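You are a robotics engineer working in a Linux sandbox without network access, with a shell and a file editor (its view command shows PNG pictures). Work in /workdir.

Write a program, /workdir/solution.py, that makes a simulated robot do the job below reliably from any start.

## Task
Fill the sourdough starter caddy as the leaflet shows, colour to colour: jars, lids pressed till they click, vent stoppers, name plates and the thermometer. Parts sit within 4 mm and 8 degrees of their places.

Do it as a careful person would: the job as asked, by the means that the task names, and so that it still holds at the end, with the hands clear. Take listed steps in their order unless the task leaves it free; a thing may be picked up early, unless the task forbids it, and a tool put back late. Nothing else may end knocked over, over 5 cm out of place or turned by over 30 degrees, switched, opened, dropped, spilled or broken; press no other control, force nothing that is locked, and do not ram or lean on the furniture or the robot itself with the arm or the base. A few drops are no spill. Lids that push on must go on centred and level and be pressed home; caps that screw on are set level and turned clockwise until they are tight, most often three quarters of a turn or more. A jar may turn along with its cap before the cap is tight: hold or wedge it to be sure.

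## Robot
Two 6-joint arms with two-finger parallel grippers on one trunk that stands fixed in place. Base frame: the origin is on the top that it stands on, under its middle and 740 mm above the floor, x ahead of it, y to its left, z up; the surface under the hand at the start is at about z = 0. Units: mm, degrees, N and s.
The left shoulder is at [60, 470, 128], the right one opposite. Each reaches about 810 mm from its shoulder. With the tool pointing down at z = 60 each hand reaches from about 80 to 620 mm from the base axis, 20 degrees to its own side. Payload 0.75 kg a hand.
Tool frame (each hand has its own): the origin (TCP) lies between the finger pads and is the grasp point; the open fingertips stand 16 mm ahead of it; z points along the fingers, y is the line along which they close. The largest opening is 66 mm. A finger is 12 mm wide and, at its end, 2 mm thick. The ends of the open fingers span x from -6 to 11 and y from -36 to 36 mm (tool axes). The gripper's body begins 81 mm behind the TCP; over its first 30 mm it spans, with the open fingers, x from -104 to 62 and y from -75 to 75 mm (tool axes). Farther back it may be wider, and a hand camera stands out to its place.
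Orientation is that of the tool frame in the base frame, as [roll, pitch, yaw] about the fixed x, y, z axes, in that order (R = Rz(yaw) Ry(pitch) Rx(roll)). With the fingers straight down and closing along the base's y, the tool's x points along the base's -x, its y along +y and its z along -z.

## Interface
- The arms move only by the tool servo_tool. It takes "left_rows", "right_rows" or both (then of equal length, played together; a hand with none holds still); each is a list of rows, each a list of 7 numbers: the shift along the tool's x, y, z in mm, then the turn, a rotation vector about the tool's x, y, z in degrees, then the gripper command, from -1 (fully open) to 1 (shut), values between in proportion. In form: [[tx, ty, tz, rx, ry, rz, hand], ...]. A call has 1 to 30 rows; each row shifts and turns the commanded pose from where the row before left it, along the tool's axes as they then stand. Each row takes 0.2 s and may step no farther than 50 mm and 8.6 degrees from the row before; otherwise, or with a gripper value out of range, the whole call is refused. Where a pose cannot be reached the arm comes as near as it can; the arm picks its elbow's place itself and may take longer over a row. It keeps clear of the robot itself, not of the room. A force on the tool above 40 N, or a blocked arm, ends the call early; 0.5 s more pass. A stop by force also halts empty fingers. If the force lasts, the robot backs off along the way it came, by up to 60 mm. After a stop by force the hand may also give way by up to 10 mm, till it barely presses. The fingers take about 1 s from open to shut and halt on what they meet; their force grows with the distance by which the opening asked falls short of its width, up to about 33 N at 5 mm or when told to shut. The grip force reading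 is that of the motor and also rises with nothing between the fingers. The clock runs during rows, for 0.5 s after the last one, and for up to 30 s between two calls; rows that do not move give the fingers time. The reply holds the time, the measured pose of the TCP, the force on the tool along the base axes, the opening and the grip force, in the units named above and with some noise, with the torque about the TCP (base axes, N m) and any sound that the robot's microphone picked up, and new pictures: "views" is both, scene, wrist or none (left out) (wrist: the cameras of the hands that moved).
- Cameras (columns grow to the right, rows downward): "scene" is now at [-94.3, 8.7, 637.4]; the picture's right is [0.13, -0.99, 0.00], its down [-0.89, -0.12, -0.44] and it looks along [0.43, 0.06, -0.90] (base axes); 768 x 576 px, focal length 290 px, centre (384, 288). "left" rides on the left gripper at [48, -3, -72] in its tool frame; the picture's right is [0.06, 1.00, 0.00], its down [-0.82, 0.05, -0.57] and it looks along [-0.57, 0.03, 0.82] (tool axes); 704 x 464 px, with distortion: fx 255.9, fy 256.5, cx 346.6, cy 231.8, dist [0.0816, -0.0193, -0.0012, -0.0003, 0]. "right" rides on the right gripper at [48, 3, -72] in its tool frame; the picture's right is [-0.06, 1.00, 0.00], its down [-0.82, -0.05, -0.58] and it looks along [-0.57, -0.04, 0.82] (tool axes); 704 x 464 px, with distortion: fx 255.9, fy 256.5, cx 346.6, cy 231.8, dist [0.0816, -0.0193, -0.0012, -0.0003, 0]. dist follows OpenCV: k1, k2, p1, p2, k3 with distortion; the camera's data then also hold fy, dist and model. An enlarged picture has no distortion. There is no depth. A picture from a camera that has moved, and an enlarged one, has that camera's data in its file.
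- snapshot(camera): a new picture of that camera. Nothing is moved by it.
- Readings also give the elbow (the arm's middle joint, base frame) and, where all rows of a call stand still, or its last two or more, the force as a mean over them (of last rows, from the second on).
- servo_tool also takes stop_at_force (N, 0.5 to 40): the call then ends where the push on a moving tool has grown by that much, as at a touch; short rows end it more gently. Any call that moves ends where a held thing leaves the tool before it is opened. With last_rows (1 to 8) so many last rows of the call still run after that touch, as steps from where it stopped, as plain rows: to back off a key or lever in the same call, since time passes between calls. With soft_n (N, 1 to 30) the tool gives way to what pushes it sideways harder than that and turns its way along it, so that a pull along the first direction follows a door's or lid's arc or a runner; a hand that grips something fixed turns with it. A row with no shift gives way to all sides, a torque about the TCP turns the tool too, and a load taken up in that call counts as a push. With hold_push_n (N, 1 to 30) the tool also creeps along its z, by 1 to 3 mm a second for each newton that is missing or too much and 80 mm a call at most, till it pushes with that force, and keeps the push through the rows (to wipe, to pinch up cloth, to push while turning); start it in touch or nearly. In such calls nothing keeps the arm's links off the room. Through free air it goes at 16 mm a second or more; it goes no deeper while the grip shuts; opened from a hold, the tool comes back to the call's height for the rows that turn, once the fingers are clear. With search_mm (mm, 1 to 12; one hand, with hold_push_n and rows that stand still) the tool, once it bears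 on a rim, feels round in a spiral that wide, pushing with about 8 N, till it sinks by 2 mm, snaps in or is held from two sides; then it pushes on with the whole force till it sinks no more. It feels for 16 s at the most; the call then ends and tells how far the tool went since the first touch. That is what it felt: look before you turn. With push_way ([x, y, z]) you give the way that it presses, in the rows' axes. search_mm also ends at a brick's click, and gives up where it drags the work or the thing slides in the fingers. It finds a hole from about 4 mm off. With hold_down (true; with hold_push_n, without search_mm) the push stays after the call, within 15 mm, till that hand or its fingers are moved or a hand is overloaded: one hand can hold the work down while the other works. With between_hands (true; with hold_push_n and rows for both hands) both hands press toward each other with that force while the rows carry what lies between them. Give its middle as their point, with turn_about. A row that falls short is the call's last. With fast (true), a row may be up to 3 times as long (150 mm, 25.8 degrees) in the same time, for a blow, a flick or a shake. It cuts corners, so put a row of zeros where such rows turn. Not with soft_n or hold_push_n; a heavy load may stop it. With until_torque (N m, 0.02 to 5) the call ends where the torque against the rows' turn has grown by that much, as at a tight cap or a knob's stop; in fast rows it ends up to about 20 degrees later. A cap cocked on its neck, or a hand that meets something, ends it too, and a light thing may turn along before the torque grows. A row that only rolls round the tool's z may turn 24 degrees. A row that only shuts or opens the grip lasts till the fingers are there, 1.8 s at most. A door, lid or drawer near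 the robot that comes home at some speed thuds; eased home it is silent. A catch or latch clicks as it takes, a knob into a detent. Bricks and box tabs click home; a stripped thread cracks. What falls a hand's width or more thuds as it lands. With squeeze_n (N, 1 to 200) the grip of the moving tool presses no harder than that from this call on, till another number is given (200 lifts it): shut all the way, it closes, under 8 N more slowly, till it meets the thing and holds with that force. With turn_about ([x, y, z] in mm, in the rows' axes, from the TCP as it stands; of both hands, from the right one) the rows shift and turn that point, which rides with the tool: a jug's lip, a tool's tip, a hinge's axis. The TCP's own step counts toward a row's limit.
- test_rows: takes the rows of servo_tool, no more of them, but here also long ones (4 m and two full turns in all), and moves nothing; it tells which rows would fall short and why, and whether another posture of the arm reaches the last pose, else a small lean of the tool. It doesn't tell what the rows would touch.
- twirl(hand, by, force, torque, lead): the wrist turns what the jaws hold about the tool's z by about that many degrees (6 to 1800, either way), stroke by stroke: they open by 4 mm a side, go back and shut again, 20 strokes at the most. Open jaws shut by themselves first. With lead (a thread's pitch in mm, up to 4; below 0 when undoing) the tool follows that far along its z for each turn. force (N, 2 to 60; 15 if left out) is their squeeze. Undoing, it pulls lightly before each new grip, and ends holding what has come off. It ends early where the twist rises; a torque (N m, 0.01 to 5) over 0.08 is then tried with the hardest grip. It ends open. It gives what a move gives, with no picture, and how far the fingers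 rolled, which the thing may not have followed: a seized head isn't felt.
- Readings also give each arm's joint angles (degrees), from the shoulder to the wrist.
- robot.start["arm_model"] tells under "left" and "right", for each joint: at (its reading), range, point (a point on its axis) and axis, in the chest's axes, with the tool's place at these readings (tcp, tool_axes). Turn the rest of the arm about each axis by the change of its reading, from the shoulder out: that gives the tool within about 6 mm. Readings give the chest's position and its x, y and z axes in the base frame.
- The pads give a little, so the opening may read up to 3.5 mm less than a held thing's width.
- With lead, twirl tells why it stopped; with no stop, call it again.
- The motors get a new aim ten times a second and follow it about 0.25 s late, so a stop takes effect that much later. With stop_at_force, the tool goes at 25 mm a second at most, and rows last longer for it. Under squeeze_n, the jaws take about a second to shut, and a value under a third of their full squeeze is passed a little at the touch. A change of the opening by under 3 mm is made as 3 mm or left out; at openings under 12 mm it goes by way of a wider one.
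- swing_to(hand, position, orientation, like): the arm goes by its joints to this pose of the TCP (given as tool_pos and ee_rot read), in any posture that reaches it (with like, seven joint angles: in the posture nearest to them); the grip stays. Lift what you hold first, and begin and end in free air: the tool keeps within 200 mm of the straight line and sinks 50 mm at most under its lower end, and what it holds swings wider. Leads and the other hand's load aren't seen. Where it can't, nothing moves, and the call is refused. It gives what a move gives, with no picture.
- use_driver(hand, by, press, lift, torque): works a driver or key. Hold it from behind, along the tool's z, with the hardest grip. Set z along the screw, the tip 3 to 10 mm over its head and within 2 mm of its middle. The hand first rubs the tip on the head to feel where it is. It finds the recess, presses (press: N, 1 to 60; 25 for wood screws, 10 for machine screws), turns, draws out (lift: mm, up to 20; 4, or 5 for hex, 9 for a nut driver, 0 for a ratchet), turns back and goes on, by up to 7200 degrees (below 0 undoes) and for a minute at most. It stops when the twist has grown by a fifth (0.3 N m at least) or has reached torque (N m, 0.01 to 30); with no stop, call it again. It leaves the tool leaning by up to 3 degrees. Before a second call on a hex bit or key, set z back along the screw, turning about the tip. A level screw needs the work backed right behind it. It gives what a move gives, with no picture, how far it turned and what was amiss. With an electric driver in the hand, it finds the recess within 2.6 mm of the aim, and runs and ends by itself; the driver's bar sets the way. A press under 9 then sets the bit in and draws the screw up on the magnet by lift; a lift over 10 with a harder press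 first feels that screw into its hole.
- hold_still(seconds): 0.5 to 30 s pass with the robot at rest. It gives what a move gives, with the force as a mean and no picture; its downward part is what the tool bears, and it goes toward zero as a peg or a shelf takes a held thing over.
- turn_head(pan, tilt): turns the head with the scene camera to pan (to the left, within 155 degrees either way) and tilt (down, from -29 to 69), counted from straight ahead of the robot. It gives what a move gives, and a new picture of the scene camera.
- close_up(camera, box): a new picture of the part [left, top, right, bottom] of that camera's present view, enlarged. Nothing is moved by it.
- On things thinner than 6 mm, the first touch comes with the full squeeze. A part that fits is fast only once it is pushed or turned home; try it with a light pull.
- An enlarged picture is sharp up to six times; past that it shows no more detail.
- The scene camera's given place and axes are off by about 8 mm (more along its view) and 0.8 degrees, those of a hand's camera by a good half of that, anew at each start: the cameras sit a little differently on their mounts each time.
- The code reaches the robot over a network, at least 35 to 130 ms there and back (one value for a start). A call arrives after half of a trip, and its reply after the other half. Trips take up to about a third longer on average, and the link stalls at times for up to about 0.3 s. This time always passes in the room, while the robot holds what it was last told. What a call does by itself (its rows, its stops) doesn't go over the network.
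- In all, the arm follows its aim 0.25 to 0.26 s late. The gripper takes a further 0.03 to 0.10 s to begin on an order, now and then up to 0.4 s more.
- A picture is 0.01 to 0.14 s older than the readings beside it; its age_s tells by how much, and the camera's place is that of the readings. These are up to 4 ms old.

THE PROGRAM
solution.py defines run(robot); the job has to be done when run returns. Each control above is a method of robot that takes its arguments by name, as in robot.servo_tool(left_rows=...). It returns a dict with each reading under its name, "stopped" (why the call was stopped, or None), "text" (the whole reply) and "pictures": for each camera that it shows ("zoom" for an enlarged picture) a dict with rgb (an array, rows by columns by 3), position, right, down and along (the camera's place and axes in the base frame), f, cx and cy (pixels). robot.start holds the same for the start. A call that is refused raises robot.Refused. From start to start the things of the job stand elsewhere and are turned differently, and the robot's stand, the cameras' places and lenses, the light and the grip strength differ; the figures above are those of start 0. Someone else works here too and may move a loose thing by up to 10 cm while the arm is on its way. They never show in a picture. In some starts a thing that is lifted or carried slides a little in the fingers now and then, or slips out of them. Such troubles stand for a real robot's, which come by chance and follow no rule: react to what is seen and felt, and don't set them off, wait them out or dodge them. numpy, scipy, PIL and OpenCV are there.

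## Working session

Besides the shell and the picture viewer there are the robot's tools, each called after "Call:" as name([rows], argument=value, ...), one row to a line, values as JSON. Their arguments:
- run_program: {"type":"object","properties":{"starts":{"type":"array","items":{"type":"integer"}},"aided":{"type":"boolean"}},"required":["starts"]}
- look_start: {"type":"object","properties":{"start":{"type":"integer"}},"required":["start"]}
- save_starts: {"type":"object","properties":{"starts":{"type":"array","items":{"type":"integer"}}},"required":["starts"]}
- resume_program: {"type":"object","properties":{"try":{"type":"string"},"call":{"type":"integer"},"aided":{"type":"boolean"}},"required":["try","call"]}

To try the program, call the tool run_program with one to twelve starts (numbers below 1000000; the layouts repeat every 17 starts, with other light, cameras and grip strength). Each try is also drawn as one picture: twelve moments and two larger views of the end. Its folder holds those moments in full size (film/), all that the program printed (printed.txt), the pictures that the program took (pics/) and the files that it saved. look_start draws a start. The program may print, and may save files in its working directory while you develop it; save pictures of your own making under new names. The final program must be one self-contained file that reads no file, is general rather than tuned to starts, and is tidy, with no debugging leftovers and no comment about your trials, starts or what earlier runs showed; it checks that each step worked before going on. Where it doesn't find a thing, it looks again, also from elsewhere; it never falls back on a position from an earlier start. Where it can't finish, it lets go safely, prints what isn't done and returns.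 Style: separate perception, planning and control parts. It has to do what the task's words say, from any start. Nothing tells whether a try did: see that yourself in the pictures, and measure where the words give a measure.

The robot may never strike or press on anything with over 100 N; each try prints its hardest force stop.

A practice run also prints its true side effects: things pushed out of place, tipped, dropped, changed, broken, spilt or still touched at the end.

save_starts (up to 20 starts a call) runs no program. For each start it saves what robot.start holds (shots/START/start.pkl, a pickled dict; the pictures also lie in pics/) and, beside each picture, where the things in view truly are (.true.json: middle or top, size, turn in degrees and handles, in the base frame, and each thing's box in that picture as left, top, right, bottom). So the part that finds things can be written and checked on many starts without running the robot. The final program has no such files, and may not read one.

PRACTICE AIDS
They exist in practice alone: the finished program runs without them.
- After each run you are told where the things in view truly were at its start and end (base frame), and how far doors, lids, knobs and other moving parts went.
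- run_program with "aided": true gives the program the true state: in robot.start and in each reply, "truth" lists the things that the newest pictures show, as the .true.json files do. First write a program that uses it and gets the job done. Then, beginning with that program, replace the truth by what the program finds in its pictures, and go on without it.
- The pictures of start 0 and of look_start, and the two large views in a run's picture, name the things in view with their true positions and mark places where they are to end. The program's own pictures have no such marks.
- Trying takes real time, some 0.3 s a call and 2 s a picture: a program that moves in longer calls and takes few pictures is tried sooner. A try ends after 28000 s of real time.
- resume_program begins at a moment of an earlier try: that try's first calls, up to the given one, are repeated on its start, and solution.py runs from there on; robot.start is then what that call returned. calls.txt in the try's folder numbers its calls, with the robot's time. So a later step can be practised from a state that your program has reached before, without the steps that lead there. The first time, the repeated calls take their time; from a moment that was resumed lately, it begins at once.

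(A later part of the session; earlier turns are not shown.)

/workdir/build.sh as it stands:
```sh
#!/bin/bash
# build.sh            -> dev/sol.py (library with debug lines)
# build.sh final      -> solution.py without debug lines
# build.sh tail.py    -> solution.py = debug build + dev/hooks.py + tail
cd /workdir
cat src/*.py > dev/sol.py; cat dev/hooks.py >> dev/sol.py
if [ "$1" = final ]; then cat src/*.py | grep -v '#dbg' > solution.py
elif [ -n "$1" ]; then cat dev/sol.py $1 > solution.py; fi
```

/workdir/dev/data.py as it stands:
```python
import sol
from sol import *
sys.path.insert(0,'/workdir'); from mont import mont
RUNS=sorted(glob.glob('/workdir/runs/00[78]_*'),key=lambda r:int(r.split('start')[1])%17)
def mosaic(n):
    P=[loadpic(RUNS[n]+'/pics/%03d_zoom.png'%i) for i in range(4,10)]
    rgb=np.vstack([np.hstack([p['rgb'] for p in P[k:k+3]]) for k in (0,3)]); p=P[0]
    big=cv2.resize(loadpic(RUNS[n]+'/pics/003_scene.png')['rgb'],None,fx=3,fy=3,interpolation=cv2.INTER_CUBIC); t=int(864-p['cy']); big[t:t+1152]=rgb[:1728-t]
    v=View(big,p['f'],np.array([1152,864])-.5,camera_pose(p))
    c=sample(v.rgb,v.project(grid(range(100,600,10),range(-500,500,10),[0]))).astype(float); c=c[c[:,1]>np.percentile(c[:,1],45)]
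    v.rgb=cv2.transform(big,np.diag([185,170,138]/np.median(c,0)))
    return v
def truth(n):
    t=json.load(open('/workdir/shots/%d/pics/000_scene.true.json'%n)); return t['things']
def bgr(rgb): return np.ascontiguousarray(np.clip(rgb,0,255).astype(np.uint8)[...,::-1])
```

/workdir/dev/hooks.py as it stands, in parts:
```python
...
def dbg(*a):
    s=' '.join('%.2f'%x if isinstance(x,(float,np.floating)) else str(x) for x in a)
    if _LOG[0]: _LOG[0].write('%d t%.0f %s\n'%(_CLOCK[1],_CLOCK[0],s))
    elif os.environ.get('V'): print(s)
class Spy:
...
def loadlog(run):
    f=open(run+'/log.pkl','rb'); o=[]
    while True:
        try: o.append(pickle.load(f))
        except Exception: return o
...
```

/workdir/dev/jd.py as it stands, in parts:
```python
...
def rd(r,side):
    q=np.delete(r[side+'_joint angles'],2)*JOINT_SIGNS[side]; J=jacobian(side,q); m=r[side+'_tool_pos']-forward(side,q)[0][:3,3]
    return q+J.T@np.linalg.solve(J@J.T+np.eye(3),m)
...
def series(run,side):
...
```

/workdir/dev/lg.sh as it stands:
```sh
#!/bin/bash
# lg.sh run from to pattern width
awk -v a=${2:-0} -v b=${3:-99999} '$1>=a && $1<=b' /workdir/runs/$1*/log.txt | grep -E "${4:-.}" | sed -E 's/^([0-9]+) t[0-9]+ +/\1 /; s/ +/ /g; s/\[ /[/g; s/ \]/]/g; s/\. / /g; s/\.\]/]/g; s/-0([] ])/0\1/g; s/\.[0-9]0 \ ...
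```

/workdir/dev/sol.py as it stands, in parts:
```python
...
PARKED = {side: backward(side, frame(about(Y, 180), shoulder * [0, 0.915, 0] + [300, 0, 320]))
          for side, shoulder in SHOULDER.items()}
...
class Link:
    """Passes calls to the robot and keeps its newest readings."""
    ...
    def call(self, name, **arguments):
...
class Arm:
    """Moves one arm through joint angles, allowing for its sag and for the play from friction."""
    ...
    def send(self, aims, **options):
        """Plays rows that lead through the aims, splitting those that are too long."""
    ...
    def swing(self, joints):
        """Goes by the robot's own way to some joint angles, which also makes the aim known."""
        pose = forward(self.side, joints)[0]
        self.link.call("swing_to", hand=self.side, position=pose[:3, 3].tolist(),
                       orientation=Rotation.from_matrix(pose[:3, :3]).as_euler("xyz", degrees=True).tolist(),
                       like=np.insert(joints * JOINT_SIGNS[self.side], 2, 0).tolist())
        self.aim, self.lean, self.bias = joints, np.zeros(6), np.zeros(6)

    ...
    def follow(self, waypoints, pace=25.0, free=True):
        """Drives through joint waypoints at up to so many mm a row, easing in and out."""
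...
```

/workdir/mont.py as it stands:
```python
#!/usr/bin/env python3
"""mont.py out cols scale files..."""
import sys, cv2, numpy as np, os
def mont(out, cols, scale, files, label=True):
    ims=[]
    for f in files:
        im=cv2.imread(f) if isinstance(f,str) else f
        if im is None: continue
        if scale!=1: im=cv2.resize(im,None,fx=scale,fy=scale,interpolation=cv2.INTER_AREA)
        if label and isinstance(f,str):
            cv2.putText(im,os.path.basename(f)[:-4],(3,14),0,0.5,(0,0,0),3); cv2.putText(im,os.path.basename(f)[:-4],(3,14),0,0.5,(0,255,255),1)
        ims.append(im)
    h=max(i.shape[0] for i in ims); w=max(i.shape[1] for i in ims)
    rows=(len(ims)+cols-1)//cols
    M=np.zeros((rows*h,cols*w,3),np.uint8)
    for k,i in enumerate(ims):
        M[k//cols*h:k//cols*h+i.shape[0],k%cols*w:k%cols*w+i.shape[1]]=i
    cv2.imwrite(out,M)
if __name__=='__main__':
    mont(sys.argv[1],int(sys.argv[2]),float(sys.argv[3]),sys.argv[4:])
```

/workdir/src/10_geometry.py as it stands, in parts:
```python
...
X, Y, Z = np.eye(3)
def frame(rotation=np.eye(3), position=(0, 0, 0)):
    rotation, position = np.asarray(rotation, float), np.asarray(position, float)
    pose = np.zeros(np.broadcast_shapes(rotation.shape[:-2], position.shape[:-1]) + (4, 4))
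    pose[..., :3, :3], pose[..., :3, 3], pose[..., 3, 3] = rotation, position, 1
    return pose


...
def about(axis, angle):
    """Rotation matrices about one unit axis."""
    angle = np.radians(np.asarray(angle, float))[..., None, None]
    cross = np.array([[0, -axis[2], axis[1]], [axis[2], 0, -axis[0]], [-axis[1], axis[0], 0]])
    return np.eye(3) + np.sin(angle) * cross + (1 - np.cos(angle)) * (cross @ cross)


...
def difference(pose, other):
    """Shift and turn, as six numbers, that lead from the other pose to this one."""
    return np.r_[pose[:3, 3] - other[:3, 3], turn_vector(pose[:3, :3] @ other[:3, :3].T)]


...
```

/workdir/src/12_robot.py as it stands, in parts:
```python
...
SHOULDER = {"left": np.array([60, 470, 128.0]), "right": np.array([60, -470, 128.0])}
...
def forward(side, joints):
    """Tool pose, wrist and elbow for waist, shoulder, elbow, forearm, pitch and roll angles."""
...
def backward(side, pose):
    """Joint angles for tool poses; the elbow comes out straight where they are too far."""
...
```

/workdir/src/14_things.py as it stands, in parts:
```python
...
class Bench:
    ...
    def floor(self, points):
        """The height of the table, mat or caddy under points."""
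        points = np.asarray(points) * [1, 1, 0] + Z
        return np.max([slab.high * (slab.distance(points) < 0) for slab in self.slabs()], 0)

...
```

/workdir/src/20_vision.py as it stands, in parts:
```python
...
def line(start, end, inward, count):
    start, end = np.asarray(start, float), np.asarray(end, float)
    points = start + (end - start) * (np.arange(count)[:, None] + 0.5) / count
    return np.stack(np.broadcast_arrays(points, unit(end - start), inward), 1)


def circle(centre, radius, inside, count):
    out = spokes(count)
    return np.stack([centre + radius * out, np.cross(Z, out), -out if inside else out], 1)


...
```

```bash
cd /workdir/dev; cat > plot.py <<'E'
import numpy as np, cv2
def panel(sets,title='',w=420,h=300,xl=None,yl=None,lines=False):
    im=np.full((h,w,3),255,np.uint8); X=np.concatenate([np.ravel(s[0]) for s in sets]); Y=np.concatenate([np.ravel(s[1]) for s in sets])
    xl=xl or (X.min(),X.max()+1e-9); yl=yl or (Y.min(),Y.max()+1e-9)
    f=lambda x,y:(int(40+(x-xl[0])/(xl[1]-xl[0])*(w-50)),int(h-20-(y-yl[0])/(yl[1]-yl[0])*(h-35)))
    def ticks(a,b):
        s=10**np.floor(np.log10((b-a)/4)); s*=[k for k in (1,2,5,10) if (b-a)/s/k<9][0]; return np.arange(np.ceil(a/s),b/s)*s
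    for t in ticks(*xl): cv2.line(im,f(t,yl[0]),f(t,yl[1]),(225,)*3); cv2.putText(im,'%g'%round(t,6),(f(t,0)[0]-8,h-6),0,.35,(0,0,0))
    for t in ticks(*yl): cv2.line(im,f(xl[0],t),f(xl[1],t),(225,)*3); cv2.putText(im,'%g'%round(t,6),(2,f(0,t)[1]+3),0,.35,(0,0,0))
    for (x,y),c in zip(sets,[(200,0,0),(0,0,220),(0,150,0),(0,140,220),(150,0,150),(0,0,0)]*9):
        P=[f(a,b) for a,b in zip(x,np.clip(y,*yl))]
        for p in P: cv2.circle(im,p,1,c,-1)
        if lines: cv2.polylines(im,[np.array(P)],False,c)
    cv2.putText(im,title,(45,11),0,.4,(0,0,0)); return im
E
cat > j1.py <<'E'
from jd import *
from plot import panel
np.set_printoptions(precision=3)
ims=[]
for run in ('../runs/016_start103',):
  for side in SHOULDER:
    S=series(run,side); e=S['aim']-S['q']; d=np.diff(S['q'],axis=0,prepend=S['q'][:1])
    for j in range(6):
        ims.append(panel([(S['i'][m],e[m,j]) for m in (d[:,j]>.1,d[:,j]<-.1,abs(d[:,j])<=.1)],'%s %d'%(side,j),520,240))
mont('../v/a.png',3,1,ims)
E
python3 j1.py
```

```text
(no output)
```

View /workdir/v/a.png

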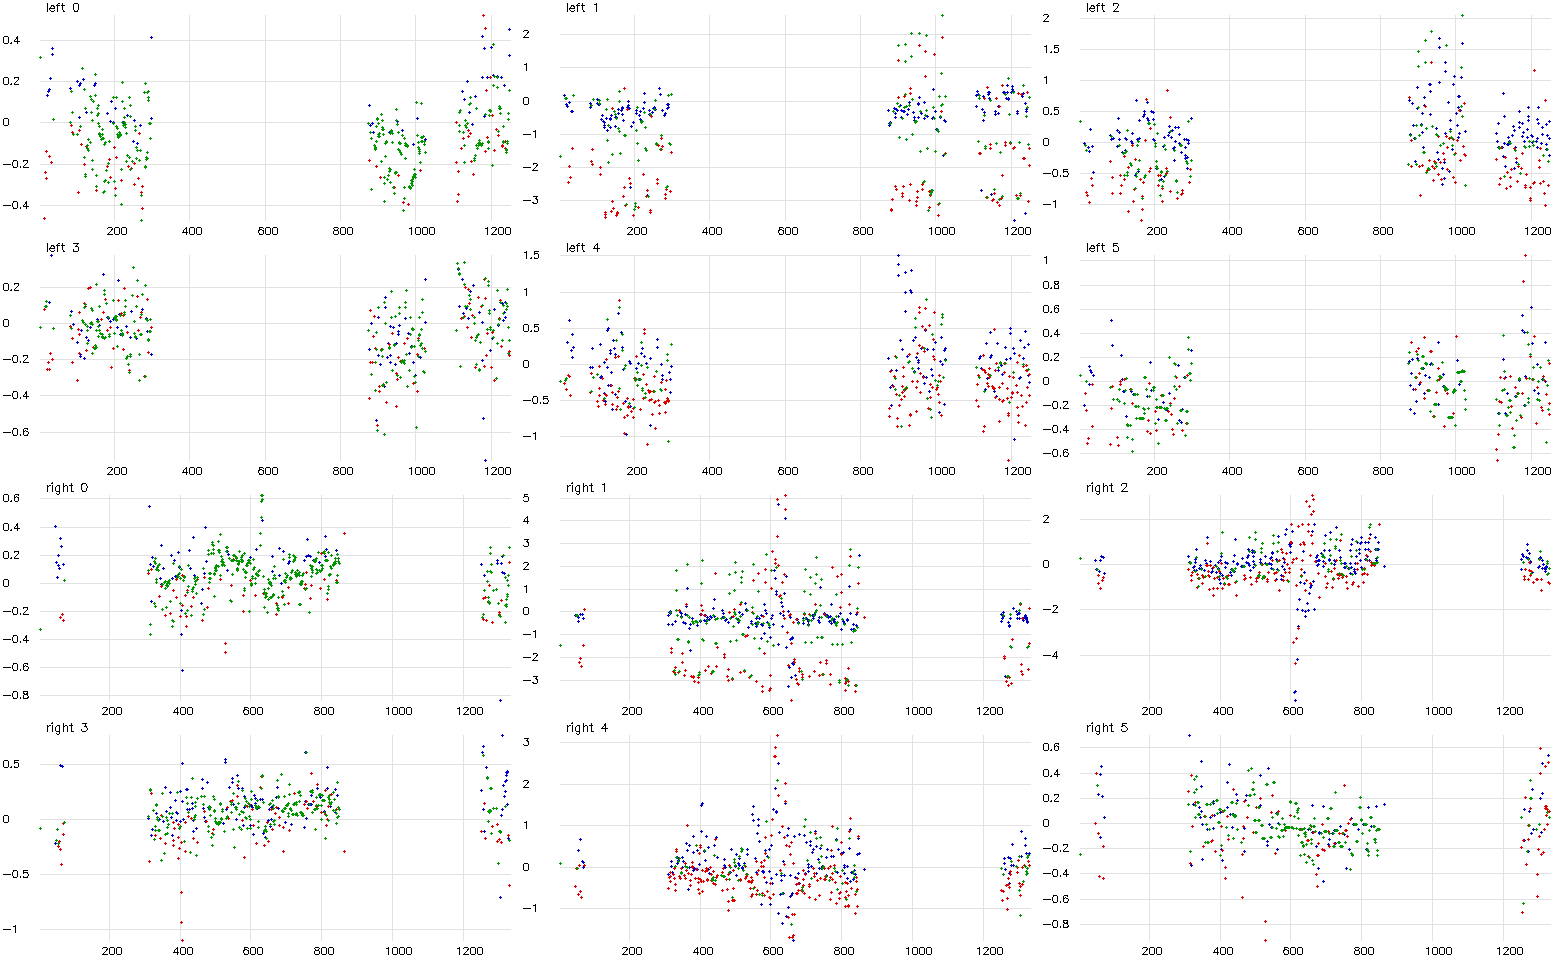

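```bash
cd /workdir/dev; cat > j1.py <<'E'
from jd import *
np.set_printoptions(precision=2,floatmode='fixed')
run='../runs/016_start103'; L=loadlog(run); S=series(run,'right')
for k,i in enumerate(S['i']):
    if 326<=i<=336 or 544<=i<=553: 
        print(i,'e',(S['aim']-S['q'])[k][[1,2,4]],'q',S['q'][k][[1,2,4]],'F',S['F'][k],L[i][2]['right_torque'],'tau',S['tau'][k][[1,2,4]])
    if i in(326,544): print(S['q'][k],S['lever'][k])
E
python3 j1.py
```

```text
327 e [-2.66 -0.08 -0.27] q [29.08 67.45 83.17] F [ 4.70 14.20  1.60] [-0.2, 0.14, 0.07] tau [0.57 3.72 2.74]
328 e [-2.56 -0.27 -0.04] q [28.99 67.64 82.94] F [ 2.90 14.20  1.70] [-0.2, -0.01, 0.05] tau [0.65 3.70 2.70]
329 e [-0.43 -0.30  0.02] q [29.89 67.67 82.88] F [-2.60 -6.30 -0.60] [0.21, -0.03, 0.01] tau [-0.14 -1.57 -1.13]
330 e [-2.74  0.25 -0.56] q [29.90 68.27 81.98] F [ 3.10 11.90  1.00] [-0.21, 0.11, 0.03] tau [0.41 3.04 2.22]
331 e [-2.43  0.11 -0.42] q [29.58 68.95 81.17] F [ 2.90 11.10  3.30] [-0.25, 0.02, -0.01] tau [1.53 3.53 2.05]
332 e [ 0.07 -0.26  0.39] q [29.49 69.16 81.07] F [2.70 5.90 9.50] [-0.1, 0.05, 0.06] tau [4.69 4.27 1.16]
333 e [0.93 0.33 0.24] q [29.50 69.19 81.10] F [ 1.20  1.20 13.50] [0.18, -0.07, 0.01] tau [6.92 4.55 0.49]
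334 e [1.83 0.66 0.42] q [29.45 69.48 80.81] F [ 3.30  9.70 26.90] [-0.29, -0.08, 0.08] tau [13.24 10.23  1.79]
335 e [-0.16 -0.44  0.24] q [29.50 69.37 80.97] F [-1.40 -8.80  0.60] [0.37, -0.08, -0.08] tau [ 0.55 -1.63 -1.39]
336 e [-1.23 -1.01  0.10] q [29.56 69.22 81.23] F [-1.00 -5.70 -3.00] [-0.01, 0.09, -0.03] tau [-1.60 -2.34 -1.18]
544 e [-2.80  0.01 -0.36] q [34.62 57.91 63.20] F [ 8.20 13.20  1.50] [-0.17, 0.19, 0.01] tau [0.37 3.35 2.70]
[55.37 34.62 57.91  2.69 63.20  2.30] [-0.00  9.70  5.87 -0.07  0.64 -0.00]
545 e [-0.41 -0.17 -0.25] q [35.30 58.09 63.09] F [-2.70 -3.80  0.60] [0.03, 0.07, -0.03] tau [ 0.39 -0.72 -0.82]
546 e [-0.52  0.30 -0.69] q [35.41 58.61 62.30] F [1.40 1.70 4.00] [-0.17, 0.15, 0.04] tau [2.17 1.74 0.50]
547 e [-0.56  0.54 -0.66] q [35.45 58.98 61.56] F [3.30 2.90 9.10] [-0.35, 0.06, 0.01] tau [5.15 4.01 1.20]
548 e [-0.03  0.50 -0.32] q [35.18 59.62 60.53] F [-2.80 -4.30  7.60] [0.07, -0.09, -0.02] tau [ 4.72  1.96 -0.19]
549 e [0.19 0.18 1.26] q [35.09 59.50 61.80] F [ 3.40  5.70 10.50] [0.24, -0.37, 0.01] tau [6.68 5.76 2.46]
550 e [1.39 0.92 1.12] q [34.93 59.51 62.90] F [ 3.20  5.00 18.10] [0.2, -0.37, 0.05] tau [11.15  8.41  2.85]
551 e [2.10 1.30 1.47] q [34.88 59.59 63.20] F [ 9.10 11.80 26.40] [0.08, -0.23, 0.04] tau [15.85 13.19  4.95]
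552 e [-0.08 -0.23 -0.51] q [34.90 59.60 63.10] F [-4.60 -8.40  2.40] [-0.19, 0.2, 0.0] tau [ 1.20 -1.35 -1.84]
553 e [-1.18 -0.38 -0.49] q [34.92 58.97 62.07] F [-5.50 -8.70 -2.40] [0.09, -0.02, 0.0] tau [-1.26 -2.91 -1.98]
```

```bash
cd /workdir/dev; cat >> jd.py <<'E'
def J6(side,q):
    T=forward(side,q+np.r_[np.zeros((1,6)),1e-3*np.eye(6)])[0]; J=np.array([difference(t,T[0]) for t in T[1:]]).T/1e-3
    J[:3]*=np.degrees(1)/1000; return J
def grav(side,q):
    Q=q+np.r_[np.zeros((1,6)),1e-3*np.eye(6)]; T,w,e=forward(side,Q); z=np.c_[e[:,2],w[:,2],T[:,2,3],T[:,2,0]*100]
    return (z[1:]-z[0])/1e-3*np.degrees(1)/1000
E
sed -i '/matplotlib/d; /__main__/d' jd.py
cat > j1.py <<'E'
from jd import *
from plot import panel
np.set_printoptions(precision=2,floatmode='fixed'); ims=[]
for run in ('../runs/016_start100','../runs/016_start103'):
  for side in SHOULDER:
    S=series(run,side); A=[]
    for a,q in zip(S['aim'],S['q']):
        M=-np.linalg.inv(J6(side,q).T)[:3]; A.append(np.c_[M*np.radians(a-q),M@grav(side,q)])
    A=np.array(A); F=S['F']; A=np.delete(A,5,2)
    for nm,m in (('free',F[:,2]<6),('all',F[:,2]<99)):
        x=least_squares(lambda x:(A[m]@x-F[m]).ravel(),np.zeros(9),loss='soft_l1').x; r=A@x-F
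        print(side,nm,x,'mad',np.median(abs(r[m]),0),'rms',r[m].std(0))
        if nm=='free': ims+=[panel([((A@x)[:,k],F[:,k])],'F%d'%k) for k in (1,2)]
mont('../v/a.png',4,1,ims)
E
python3 j1.py
```

```text
left free [    21.13     55.60    100.04     73.63    -93.79     -1.37  53663.51 -53664.40 399813.47] mad [1.29 1.78 1.51] rms [2.05 4.04 2.41]
left all [    19.60     54.18    102.66     62.48    -88.21     -0.90  34844.44 -34845.52 355813.85] mad [1.34 1.82 1.63] rms [2.13 4.21 3.41]
right free [     40.43       2.64       1.72     -34.67      -7.90      -0.21 -239290.74  239290.16  492450.74] mad [2.09 3.51 2.69] rms [3.97 7.52 3.62]
right all [     48.02       1.32       1.39    -103.12      -7.00      -0.04 -323695.33  323693.43  744585.03] mad [2.22 4.16 3.26] rms [4.05 7.69 6.60]
left free [     24.87      66.55      92.93     -27.93     -53.22      -4.66  185736.91 -185738.15 -236649.87] mad [1.62 2.22 2.00] rms [3.11 4.42 2.52]
left all [     26.94      68.45     103.90     -21.09     -73.57      -4.18  253396.37 -253398.50  -49698.10] mad [1.57 2.27 2.36] rms [3.15 4.56 4.09]
right free [     26.56       0.63       0.06      86.42       0.27      -0.10 -219482.42  219481.75  148181.41] mad [2.38 4.72 2.50] rms [4.65 7.73 3.13]
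right all [    39.17      0.26      0.17     64.95     -0.54     -0.02 -95641.84  95639.80 235980.05] mad [2.37 4.41 3.33] rms [4.49 7.53 7.94]
```

View /workdir/v/a.png

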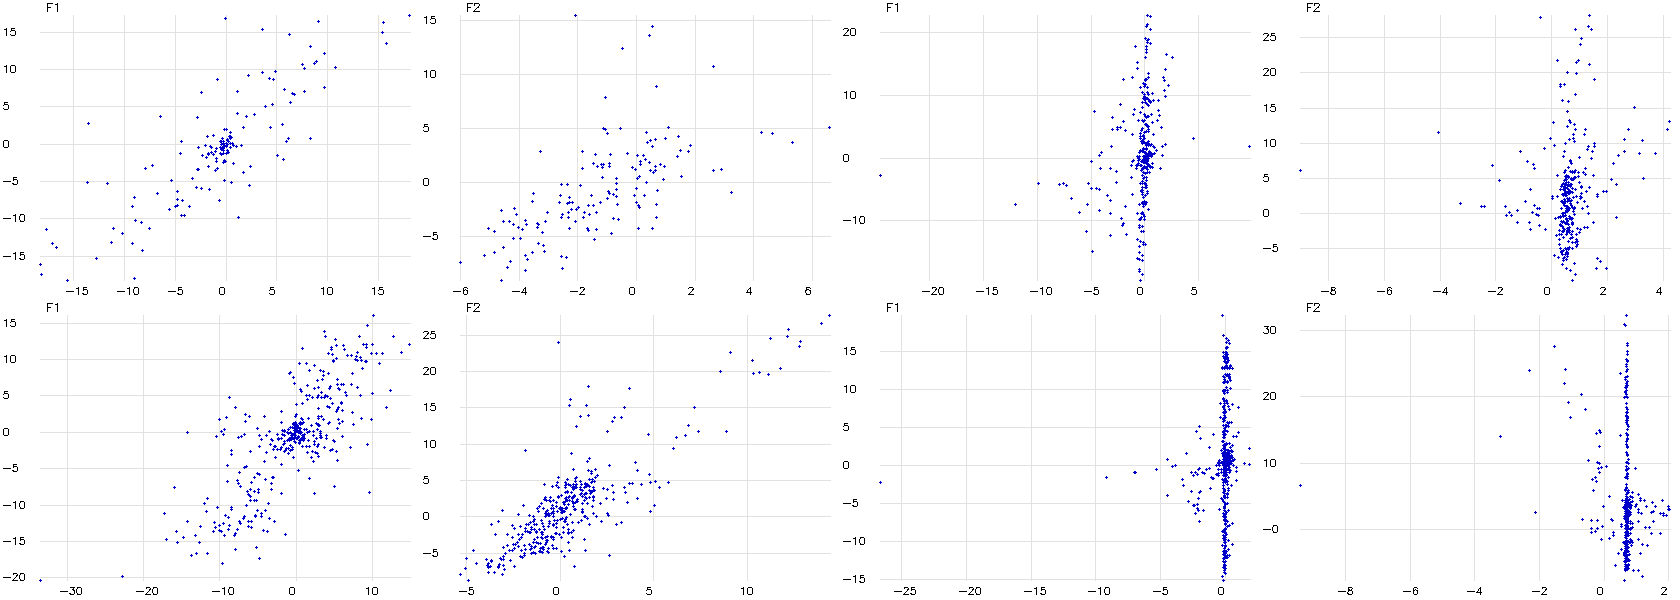

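```bash
cd /workdir/dev; cat > j2.py <<'E'
from jd import *
from plot import panel
np.set_printoptions(precision=2,floatmode='fixed'); ims=[]
def settle_calls(run):
    s=set()
    for l in open(run+'/log.txt'):
        w=l.split()
        if len(w)>3 and w[2]=='settle': s|=set(range(int(w[0])-int(w[3])+1,int(w[0])+1))
        if len(w)>3 and w[2]=='poised': s.add(int(w[0]))
    return s
for run,side in (('../runs/016_start103','left'),('../runs/016_start103','right'),('../runs/016_start100','right')):
    S=series(run,side); sc=settle_calls(run); k=np.array([k for k,i in enumerate(S['i']) if i in sc and S['F'][k,2]<6 and S['lever'][k,1]>7 and not 600<i<670])
    sag=-Arm.SAG_PER_LEVER*S['lever'][k]; b=S['aim'][k]-S['q'][k-1]-sag; d=S['q'][k]-S['q'][k-1]; da=S['aim'][k]-S['aim'][k-1]; one=np.array([len(S['path'][i])==1 for i in k])
    for j in range(5):
        r=(2.5 if j==1 else 1.2); dr=abs(da[:,j])>.003
        ims.append(panel([(b[m,j],d[m,j]) for m in (dr&one,dr&~one,~dr)],'%s %d'%(side,j),380,330,(-r,r),(-.8,.8)))
mont('../v/a.png',5,1,ims)
E
python3 j2.py
```

```text
(no output)
```

View /workdir/v/a.png

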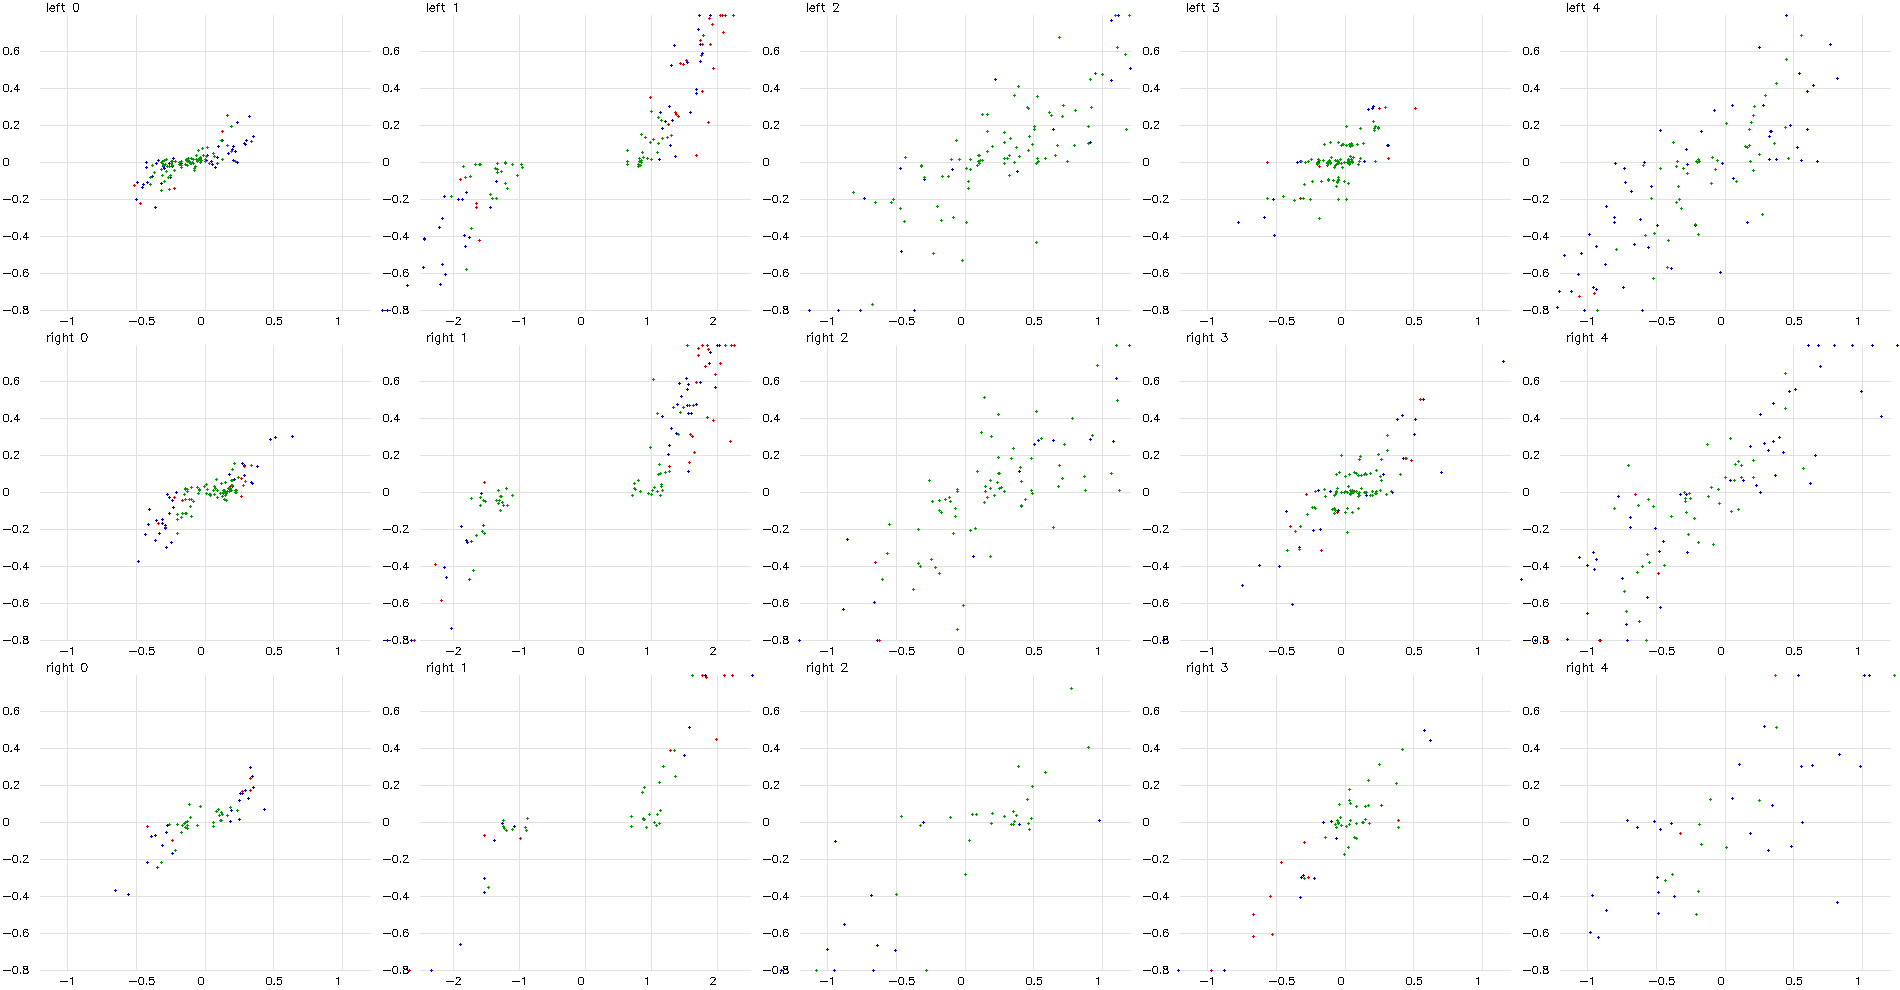

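```bash
cd /workdir/dev; cat > j3.py <<'E'
from jd import *
np.set_printoptions(precision=2,floatmode='fixed',sign=' ')
run='../runs/016_start103'; L=loadlog(run); side='left'; S=series(run,side); A=dict(zip(S['i'],S['aim'])); N=dict(zip(S['i'],S['path']))
q0=rd(L[116][2],side); a0=A[116]
for i in list(range(116,127))+list(range(145,158)):
    n,kw,r=L[i]
    if 'left_tool_pos' not in r: print(i,n,list(r)); continue
    q=rd(r,side); print(i,n[:5],len(N.get(i,[])),r['clock'],'q',(q-q0)[:5],'aim',(A[i]-q0)[:5] if i in A else '',r['left_tool_pos'])
E
python3 j3.py
```

```text
116 servo 6 136.8 q [ 0.00  0.00  0.00  0.00  0.00] aim [ 0.26 -0.44 -0.15  0.02 -0.20] [393.5, 23.6, 106.4]
117 close_up ['stopped', 'text', '1.74 times; it has an f, cx and cy of its own', 'truth', 'pictures']
118 close_up ['stopped', 'text', '1.16 times; it has an f, cx and cy of its own', 'truth', 'pictures']
119 servo 1 138.0 q [ 0.14  1.00  0.02  0.01 -0.33] aim [ 0.35  0.40 -0.15  0.02 -0.83] [395.0, 24.0, 96.7]
120 servo 1 138.8 q [ 0.14  1.14 -0.95  0.21 -0.36] aim [-0.03  0.40 -1.55  0.02 -0.83] [397.9, 21.2, 101.0]
121 servo 1 139.6 q [ 0.02  1.41 -1.03 -0.09  0.12] aim [-0.18  0.76 -1.55  0.02  0.15] [395.3, 21.1, 98.5]
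122 servo 1 140.5 q [ 0.08  1.56 -1.33 -0.07  0.74] aim [ 0.24  0.76 -1.55  0.02  0.35] [395.2, 22.3, 98.4]
123 servo 1 141.3 q [ 0.17  0.40  1.77  0.03 -2.37] aim [ 0.24 -3.02  1.84  0.02 -2.78] [395.4, 24.1, 93.6]
124 servo 1 142.1 q [ 0.17 -0.02  1.97 -0.08 -2.26] aim [-0.08 -3.53  1.84  0.02 -2.78] [394.5, 24.6, 96.5]
125 servo 1 142.9 q [ 0.13 -0.37  1.99 -0.09 -2.42] aim [-0.13 -3.73  1.84  0.02 -2.98] [394.6, 23.9, 99.9]
126 servo 3 144.1 q [-0.01  0.19  1.99  0.10 -3.05] aim [-0.13 -0.34  1.84  0.02 -2.98] [395.1, 21.9, 94.9]
145 servo 6 161.0 q [ 0.20  0.56 -0.11 -0.50 -0.44] aim [ 0.30 -2.68 -1.06 -0.63 -0.11] [394.8, 22.4, 101.9]
146 close_up ['stopped', 'text', '1.73 times; it has an f, cx and cy of its own', 'truth', 'pictures']
147 close_up ['stopped', 'text', '1.16 times; it has an f, cx and cy of its own', 'truth', 'pictures']
148 servo 1 162.4 q [ 0.32  0.65 -0.31 -0.49 -0.33] aim [ 0.51  0.35 -1.06 -0.63 -0.11] [396.0, 22.8, 102.1]
149 servo 1 163.2 q [ 0.32  1.19 -0.32 -0.49 -0.17] aim [ 0.56  0.69 -1.06 -0.63 -0.03] [395.5, 23.4, 96.8]
150 servo 1 163.9 q [ 0.42  1.46 -1.41 -0.49  0.66] aim [ 0.61  0.69 -1.68 -0.63  0.25] [397.1, 22.9, 99.9]
151 servo 1 164.7 q [ 0.48  1.48 -1.15 -0.51  0.32] aim [ 0.61  1.08 -1.68 -0.63  0.42] [397.6, 23.1, 98.4]
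152 servo 1 165.5 q [ 0.50  1.58 -1.13 -0.50  0.33] aim [ 0.25  1.08 -1.68 -0.63  0.66] [397.7, 23.4, 97.3]
153 servo 1 166.3 q [ 0.43  1.60 -1.16 -0.59  0.79] aim [ 0.12  1.08 -1.65 -0.63  1.13] [396.0, 23.9, 97.1]
154 servo 1 167.1 q [ 0.31  0.54  1.45 -0.50 -1.46] aim [-0.02 -2.89  2.13 -0.28 -2.08] [393.9, 25.3, 93.6]
155 servo 1 167.9 q [ 0.30 -0.03  2.08 -0.30 -1.96] aim [ 0.36 -3.40  2.13 -0.28 -2.54] [394.0, 26.1, 95.8]
156 servo 1 168.7 q [ 0.33 -0.33  2.18 -0.29 -2.66] aim [ 0.36 -3.68  2.13 -0.28 -3.11] [395.6, 24.6, 98.6]
157 servo 3 170.0 q [ 0.32 -0.07  2.59 -0.29 -3.23] aim [ 0.36 -0.45  2.13 -0.28 -3.11] [395.6, 24.5, 94.0]
```

```bash
cd /workdir; cat > dev/t20.py <<'E'
def run(robot):
    robot=Spy(robot); link=Link(robot); a=Arm(link,'right'); a.swing(PARKED['right'])
    np.set_printoptions(precision=2,floatmode='fixed',sign=' ')
    q=backward('right',frame(about(Z,30),SHOULDER['right'])@frame(about(Y,170),[520,0,40])); a.follow([q]); a.follow([q+[0,1,0,0,0,0]],5)
    q0=a.joints; E=np.eye(6)
    def st(tag,d,hold=0,rows=1):
        a.send([a.aim+d*(k+1)/rows for k in range(rows)]); o=[(a.joints-q0)[:5]]
        for _ in range(hold): link.call('hold_still',seconds=.5); o.append((a.joints-q0)[:5])
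        dbg(tag,(a.aim-q0)[:5],'|',*o)
    st('idle',0*E[0],3)
    for j,d in ((4,1.5),(4,-2),(2,1.5),(2,-2.5),(1,.8),(0,.6)): st('step%d'%j,d*E[j],3)
    for j in (4,2,0,3,1):
        o=[]
        for d in [.1]*(20 if j in(2,4) else 12)+[-.1]*(20 if j in(2,4) else 12)*(j!=1):
            a.send([a.aim+d*E[j]]); o.append((a.aim-q0,a.joints-q0))
        pickle.dump(np.array(o),open('st%d.pkl'%j,'wb'))
E
./build.sh dev/t20.py
```

```text
(no output)
```

Call:
run_program(starts=[103], aided=true)

```text
start 103: the program ran to its end; ended at 146 s after 172 calls; force stops 0; side effects: none; picture: runs/017_start103/film.png
truly, at the start (base frame, mm): starter caddy middle [275.0, 15.0, 32.0], turned 3.0 degrees; rye starter jar middle [117.0, 248.0, 39.0], turned 15.0 degrees; vent stopper middle [470.0, -63.0, 13.0], turned 178.0 degrees; rye name plate middle [258.0, 317.0, 28.0], turned -90.0 degrees; wheat starter jar middle [509.0, 135.0, 39.0], turned 36.0 degrees; vent stopper middle [378.0, -386.0, 23.0], turned -114.0 degrees; wheat name plate middle [312.0, 417.0, 28.0], turned -90.0 degrees; spelt starter jar middle [387.0, 395.0, 49.0], turned 33.0 degrees; vent stopper middle [189.0, -337.0, 13.0], turned 167.0 degrees; spelt name plate middle [257.0, 417.0, 28.0], turned -90.0 degrees; barley starter jar middle [379.0, 525.0, 44.0], turned -67.0 degrees; vent stopper middle [285.0, -92.0, 13.0], turned 50.0 degrees; barley name plate middle [313.0, 317.0, 28.0], turned -90.0 degrees; dial thermometer middle [359.0, -258.0, 20.0], turned 120.0 degrees; red jar lid middle [296.0, -515.0, 9.0], turned 166.0 degrees; yellow jar lid middle [345.0, -147.0, 15.0], turned 164.0 degrees
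truly, at the end (base frame, mm): starter caddy middle [275.0, 15.0, 32.0], turned 3.0 degrees; rye starter jar middle [117.0, 248.0, 39.0], turned 15.0 degrees; vent stopper middle [470.0, -63.0, 13.0], turned 178.0 degrees; rye name plate middle [258.0, 317.0, 28.0], turned -90.0 degrees; wheat starter jar middle [509.0, 135.0, 39.0], turned 36.0 degrees; vent stopper middle [378.0, -386.0, 23.0], turned -114.0 degrees; wheat name plate middle [312.0, 417.0, 28.0], turned -90.0 degrees; spelt starter jar middle [387.0, 395.0, 49.0], turned 33.0 degrees; vent stopper middle [189.0, -337.0, 13.0], turned 167.0 degrees; spelt name plate middle [257.0, 417.0, 28.0], turned -90.0 degrees; barley starter jar middle [379.0, 525.0, 44.0], turned -67.0 degrees; vent stopper middle [285.0, -92.0, 13.0], turned 50.0 degrees; barley name plate middle [313.0, 317.0, 28.0], turned -90.0 degrees; dial thermometer middle [359.0, -258.0, 20.0], turned 120.0 degrees; red jar lid middle [296.0, -515.0, 9.0], turned 166.0 degrees; yellow jar lid middle [345.0, -147.0, 15.0], turned 164.0 degrees
```

```bash
cd /workdir/dev; cat ../runs/017*/log.txt; cat > j4.py <<'E'
from jd import *
from plot import panel
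ims=[]
for j in (4,2,0,3,1):
    o=pickle.load(open('../runs/017_start103/st%d.pkl'%j,'rb')); n=np.arange(len(o))
    ims.append(panel([(n,o[:,0,j]-o[0,1,j]),(n,o[:,1,j]-o[0,1,j])]+[(n,o[:,1,k]-o[0,1,k]) for k in (1,2,4) if k!=j],'joint %d'%j,420,380,lines=True))
mont('../v/a.png',3,1,ims)
E
python3 j4.py
```

```text
8 t11 idle [ 0.06 -0.35 -0.10  0.04  0.11] | [-0.00  0.02  0.03 -0.00  0.01] [-0.02  0.02  0.08 -0.01 -0.03] [-0.02  0.03  0.10 -0.01 -0.01] [ 0.01  0.06  0.10  0.00  0.02]
12 t15 step4 [ 0.06 -0.35 -0.10  0.04  1.61] | [-0.00  0.07  0.18 -0.00  1.19] [ 0.04  0.08  0.18  0.01  1.39] [ 0.04  0.09  0.20  0.02  1.40] [ 0.05  0.11  0.18  0.02  1.48]
16 t19 step4 [ 0.06 -0.35 -0.10  0.04 -0.39] | [ 0.03  0.14  0.21  0.01  0.34] [ 0.04  0.18  0.14  0.01  0.24] [ 0.04  0.19  0.10  0.02  0.21] [ 0.06  0.18  0.13 -0.01  0.13]
20 t23 step2 [ 0.06 -0.35  1.40  0.04 -0.39] | [ 0.04  0.21  1.58 -0.02 -0.52] [ 0.04  0.21  1.62 -0.02 -0.49] [ 0.05  0.26  1.57 -0.02 -0.41] [ 0.05  0.27  1.57 -0.02 -0.41]
24 t27 step2 [ 0.06 -0.35 -1.10  0.04 -0.39] | [ 0.05  0.23 -0.19  0.02 -0.36] [ 0.05  0.26 -0.22  0.02 -0.49] [ 0.03  0.28 -0.26  0.01 -0.45] [ 0.04  0.29 -0.27  0.01 -0.47]
28 t32 step1 [ 0.06  0.45 -1.10  0.04 -0.39] | [ 0.01  0.60 -0.32  0.10 -0.52] [ 0.01  0.62 -0.34  0.10 -0.55] [ 0.01  0.65 -0.38  0.10 -0.51] [ 0.01  0.69 -0.42  0.10 -0.51]
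32 t36 step0 [ 0.66  0.45 -1.10  0.04 -0.39] | [ 0.42  0.83 -0.49  0.11 -0.41] [ 0.44  0.85 -0.53  0.12 -0.40] [ 0.46  0.87 -0.58  0.09 -0.37] [ 0.46  0.89 -0.62  0.08 -0.41]
```

View /workdir/v/a.png

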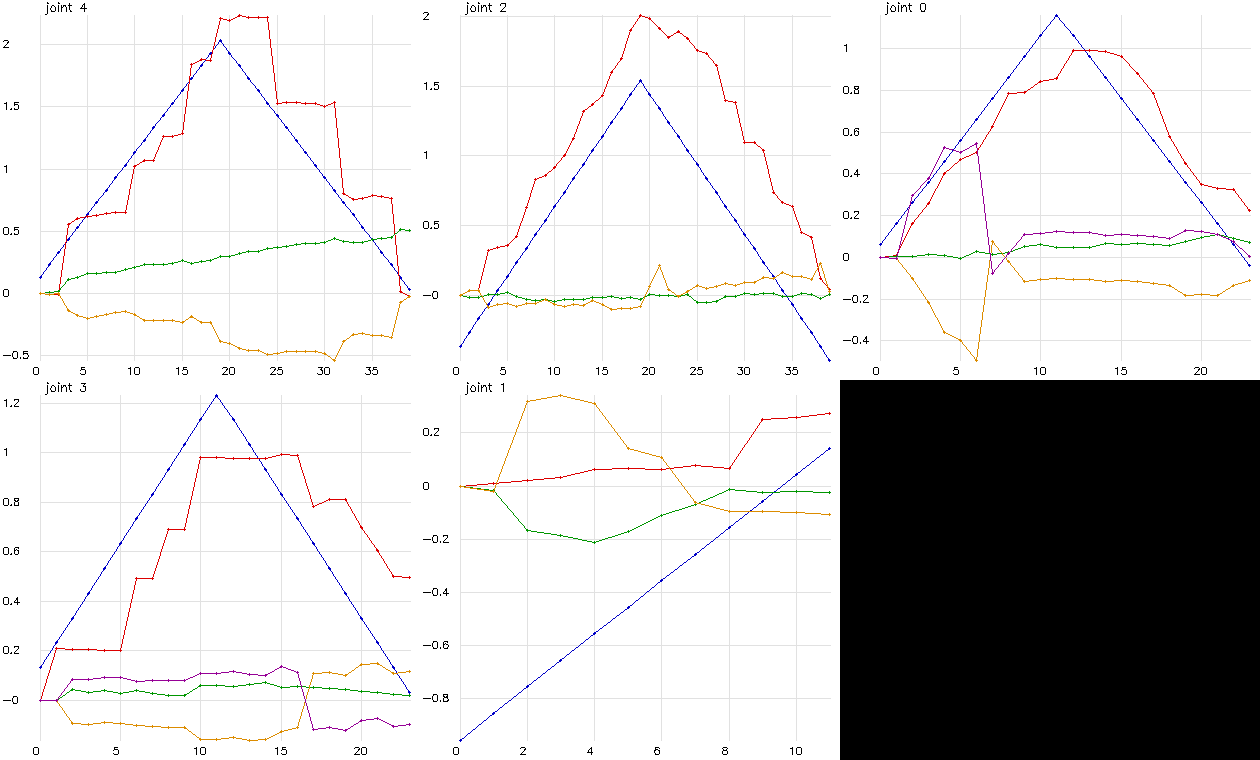

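```bash
cd /workdir; dev/lg.sh 016_start103 460 524 'hand|caddy|insp|near|second'; dev/lg.sh 016_start103 1294 1340 'plan|hand|caddy|insp|near|second|put'; cd runs/016_start103/o; python3 /workdir/mont.py a.png 3 0.8 0085_near.jpg 0088_near.jpg 0114_held.jpg $(ls 047*_held.jpg | head -1) 0487_held.jpg $(ls 047*_caddy.jpg | head -1) $(ls 13*_held.jpg | sed -n '1p;3p;4p'); ls /workdir/v/a.png; cat /workdir/mont.py | tail -4
```

```text
460 survey caddy 0.92 219 [-0.6 1.4 0 0 0 0.5]
463 nearby 1.06 [-2.4 0 -0.2 0.1 0.4 0]
465 second look 1 [0.1 0.2 -0.6 0 0.5 0.6] T[-3.8 -1.7 -0.6] tilt 1/0
471 in hand 0.48 28 [-0.1 0.1 0.3 0.1 0.1 0] w 16.60 T[-3.6 -1.4 -1.4] tilt 0/1
473 in hand 1.00 59 [0.1 0 -0.3 -0.1 -1.5 0] w 16.60 T[0.7 0.3 2.6] tilt 2/2
474 caddy 0.86 197 [0.6 0.6 0.4 -0.1 0.1 0.6]
476 in hand 1.00 57 [0 0 0 0 0 0] w 16.40 T[0.3 0.4 2.2] tilt 0/2
477 caddy 0.88 178 [0.6 0.4 0.5 -0.1 0.2 0.7]
487 in hand 1.00 56 [0.1 0 -0.9 0 -0.6 0] w 16.40 T[0.7 -0.3 2.2] tilt 1/0
489 in hand 0.95 52 [-0.3 -0.1 0.9 0 2 0] w 16.40 T[0.9 0.2 2.1] tilt 1/0
490 caddy 0.86 167 [0.6 0.4 0.4 0 0.1 0.6]
503 in hand 1.00 55 [0.4 0.1 -1.3 0 -0.1 0] w 16.40 T[0.3 -0.1 3] tilt 1/0
505 in hand 0.96 54 [-0.2 0 0.6 0 0.5 0] w 16.40 T[0.7 -0.2 1.9] tilt 0/1
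506 caddy 0.85 170 [0.4 0.3 0.6 0 0.1 0.6]
522 in hand 1.00 55 [0.2 0 -0.6 0 -0.6 0] w 16.40 T[0.2 0.5 2.4] tilt 0/0
1294 survey caddy 0.84 135 [-1.4 1.5 0 0 0 0.6]
1294 plan thermometer 9.17 [(1, [280.0, 82.0], 'R', 64)]
1298 nearby 0 [-1.1 2.8 2 -1.8 2.5 2.1]
1300 second look 0 [-2 -1.5 -2.2 -0.1 0.2 0] T[-3.2 -0.9 0.1] tilt 85/82
1309 in hand 0.42 28 [2.9 -0.1 -0.2 0 -8.3 0] w 32.00 T[-8 1.9 22.2] tilt 93/68
1309 put 8.50 True
1312 in hand 0.34 26 [2.4 0 1.4 0.1 2.1 0.2] w 32.00 T[8.2 -23.6 -4.4] tilt 3/29
1313 caddy 0.77 33 [-1 1.9 -1.1 -0.1 -0.1 0.6]
1315 in hand 0.37 28 [3.9 0.1 3.9 0.1 5.1 0.2] w 32.00 T[6.9 -21.6 -3.3] tilt 5/28
1316 caddy 0.69 27 [-0.6 0.9 -0.4 -0.1 0 0.3]
1327 in hand 0.40 26 [3.6 0.1 4.8 0 5.5 0.1] w 32.00 T[6.5 -20.5 -3.9] tilt 5/28
1330 inspect 0.16 12 [0.3 -0.7 -0.7 3.1 3.4 -0.1] T[23.6 8.9 2.6] tilt 0/141
/workdir/v/a.png
        M[k//cols*h:k//cols*h+i.shape[0],k%cols*w:k%cols*w+i.shape[1]]=i
    cv2.imwrite(out,M)
if __name__=='__main__':
    mont(sys.argv[1],int(sys.argv[2]),float(sys.argv[3]),sys.argv[4:])
```

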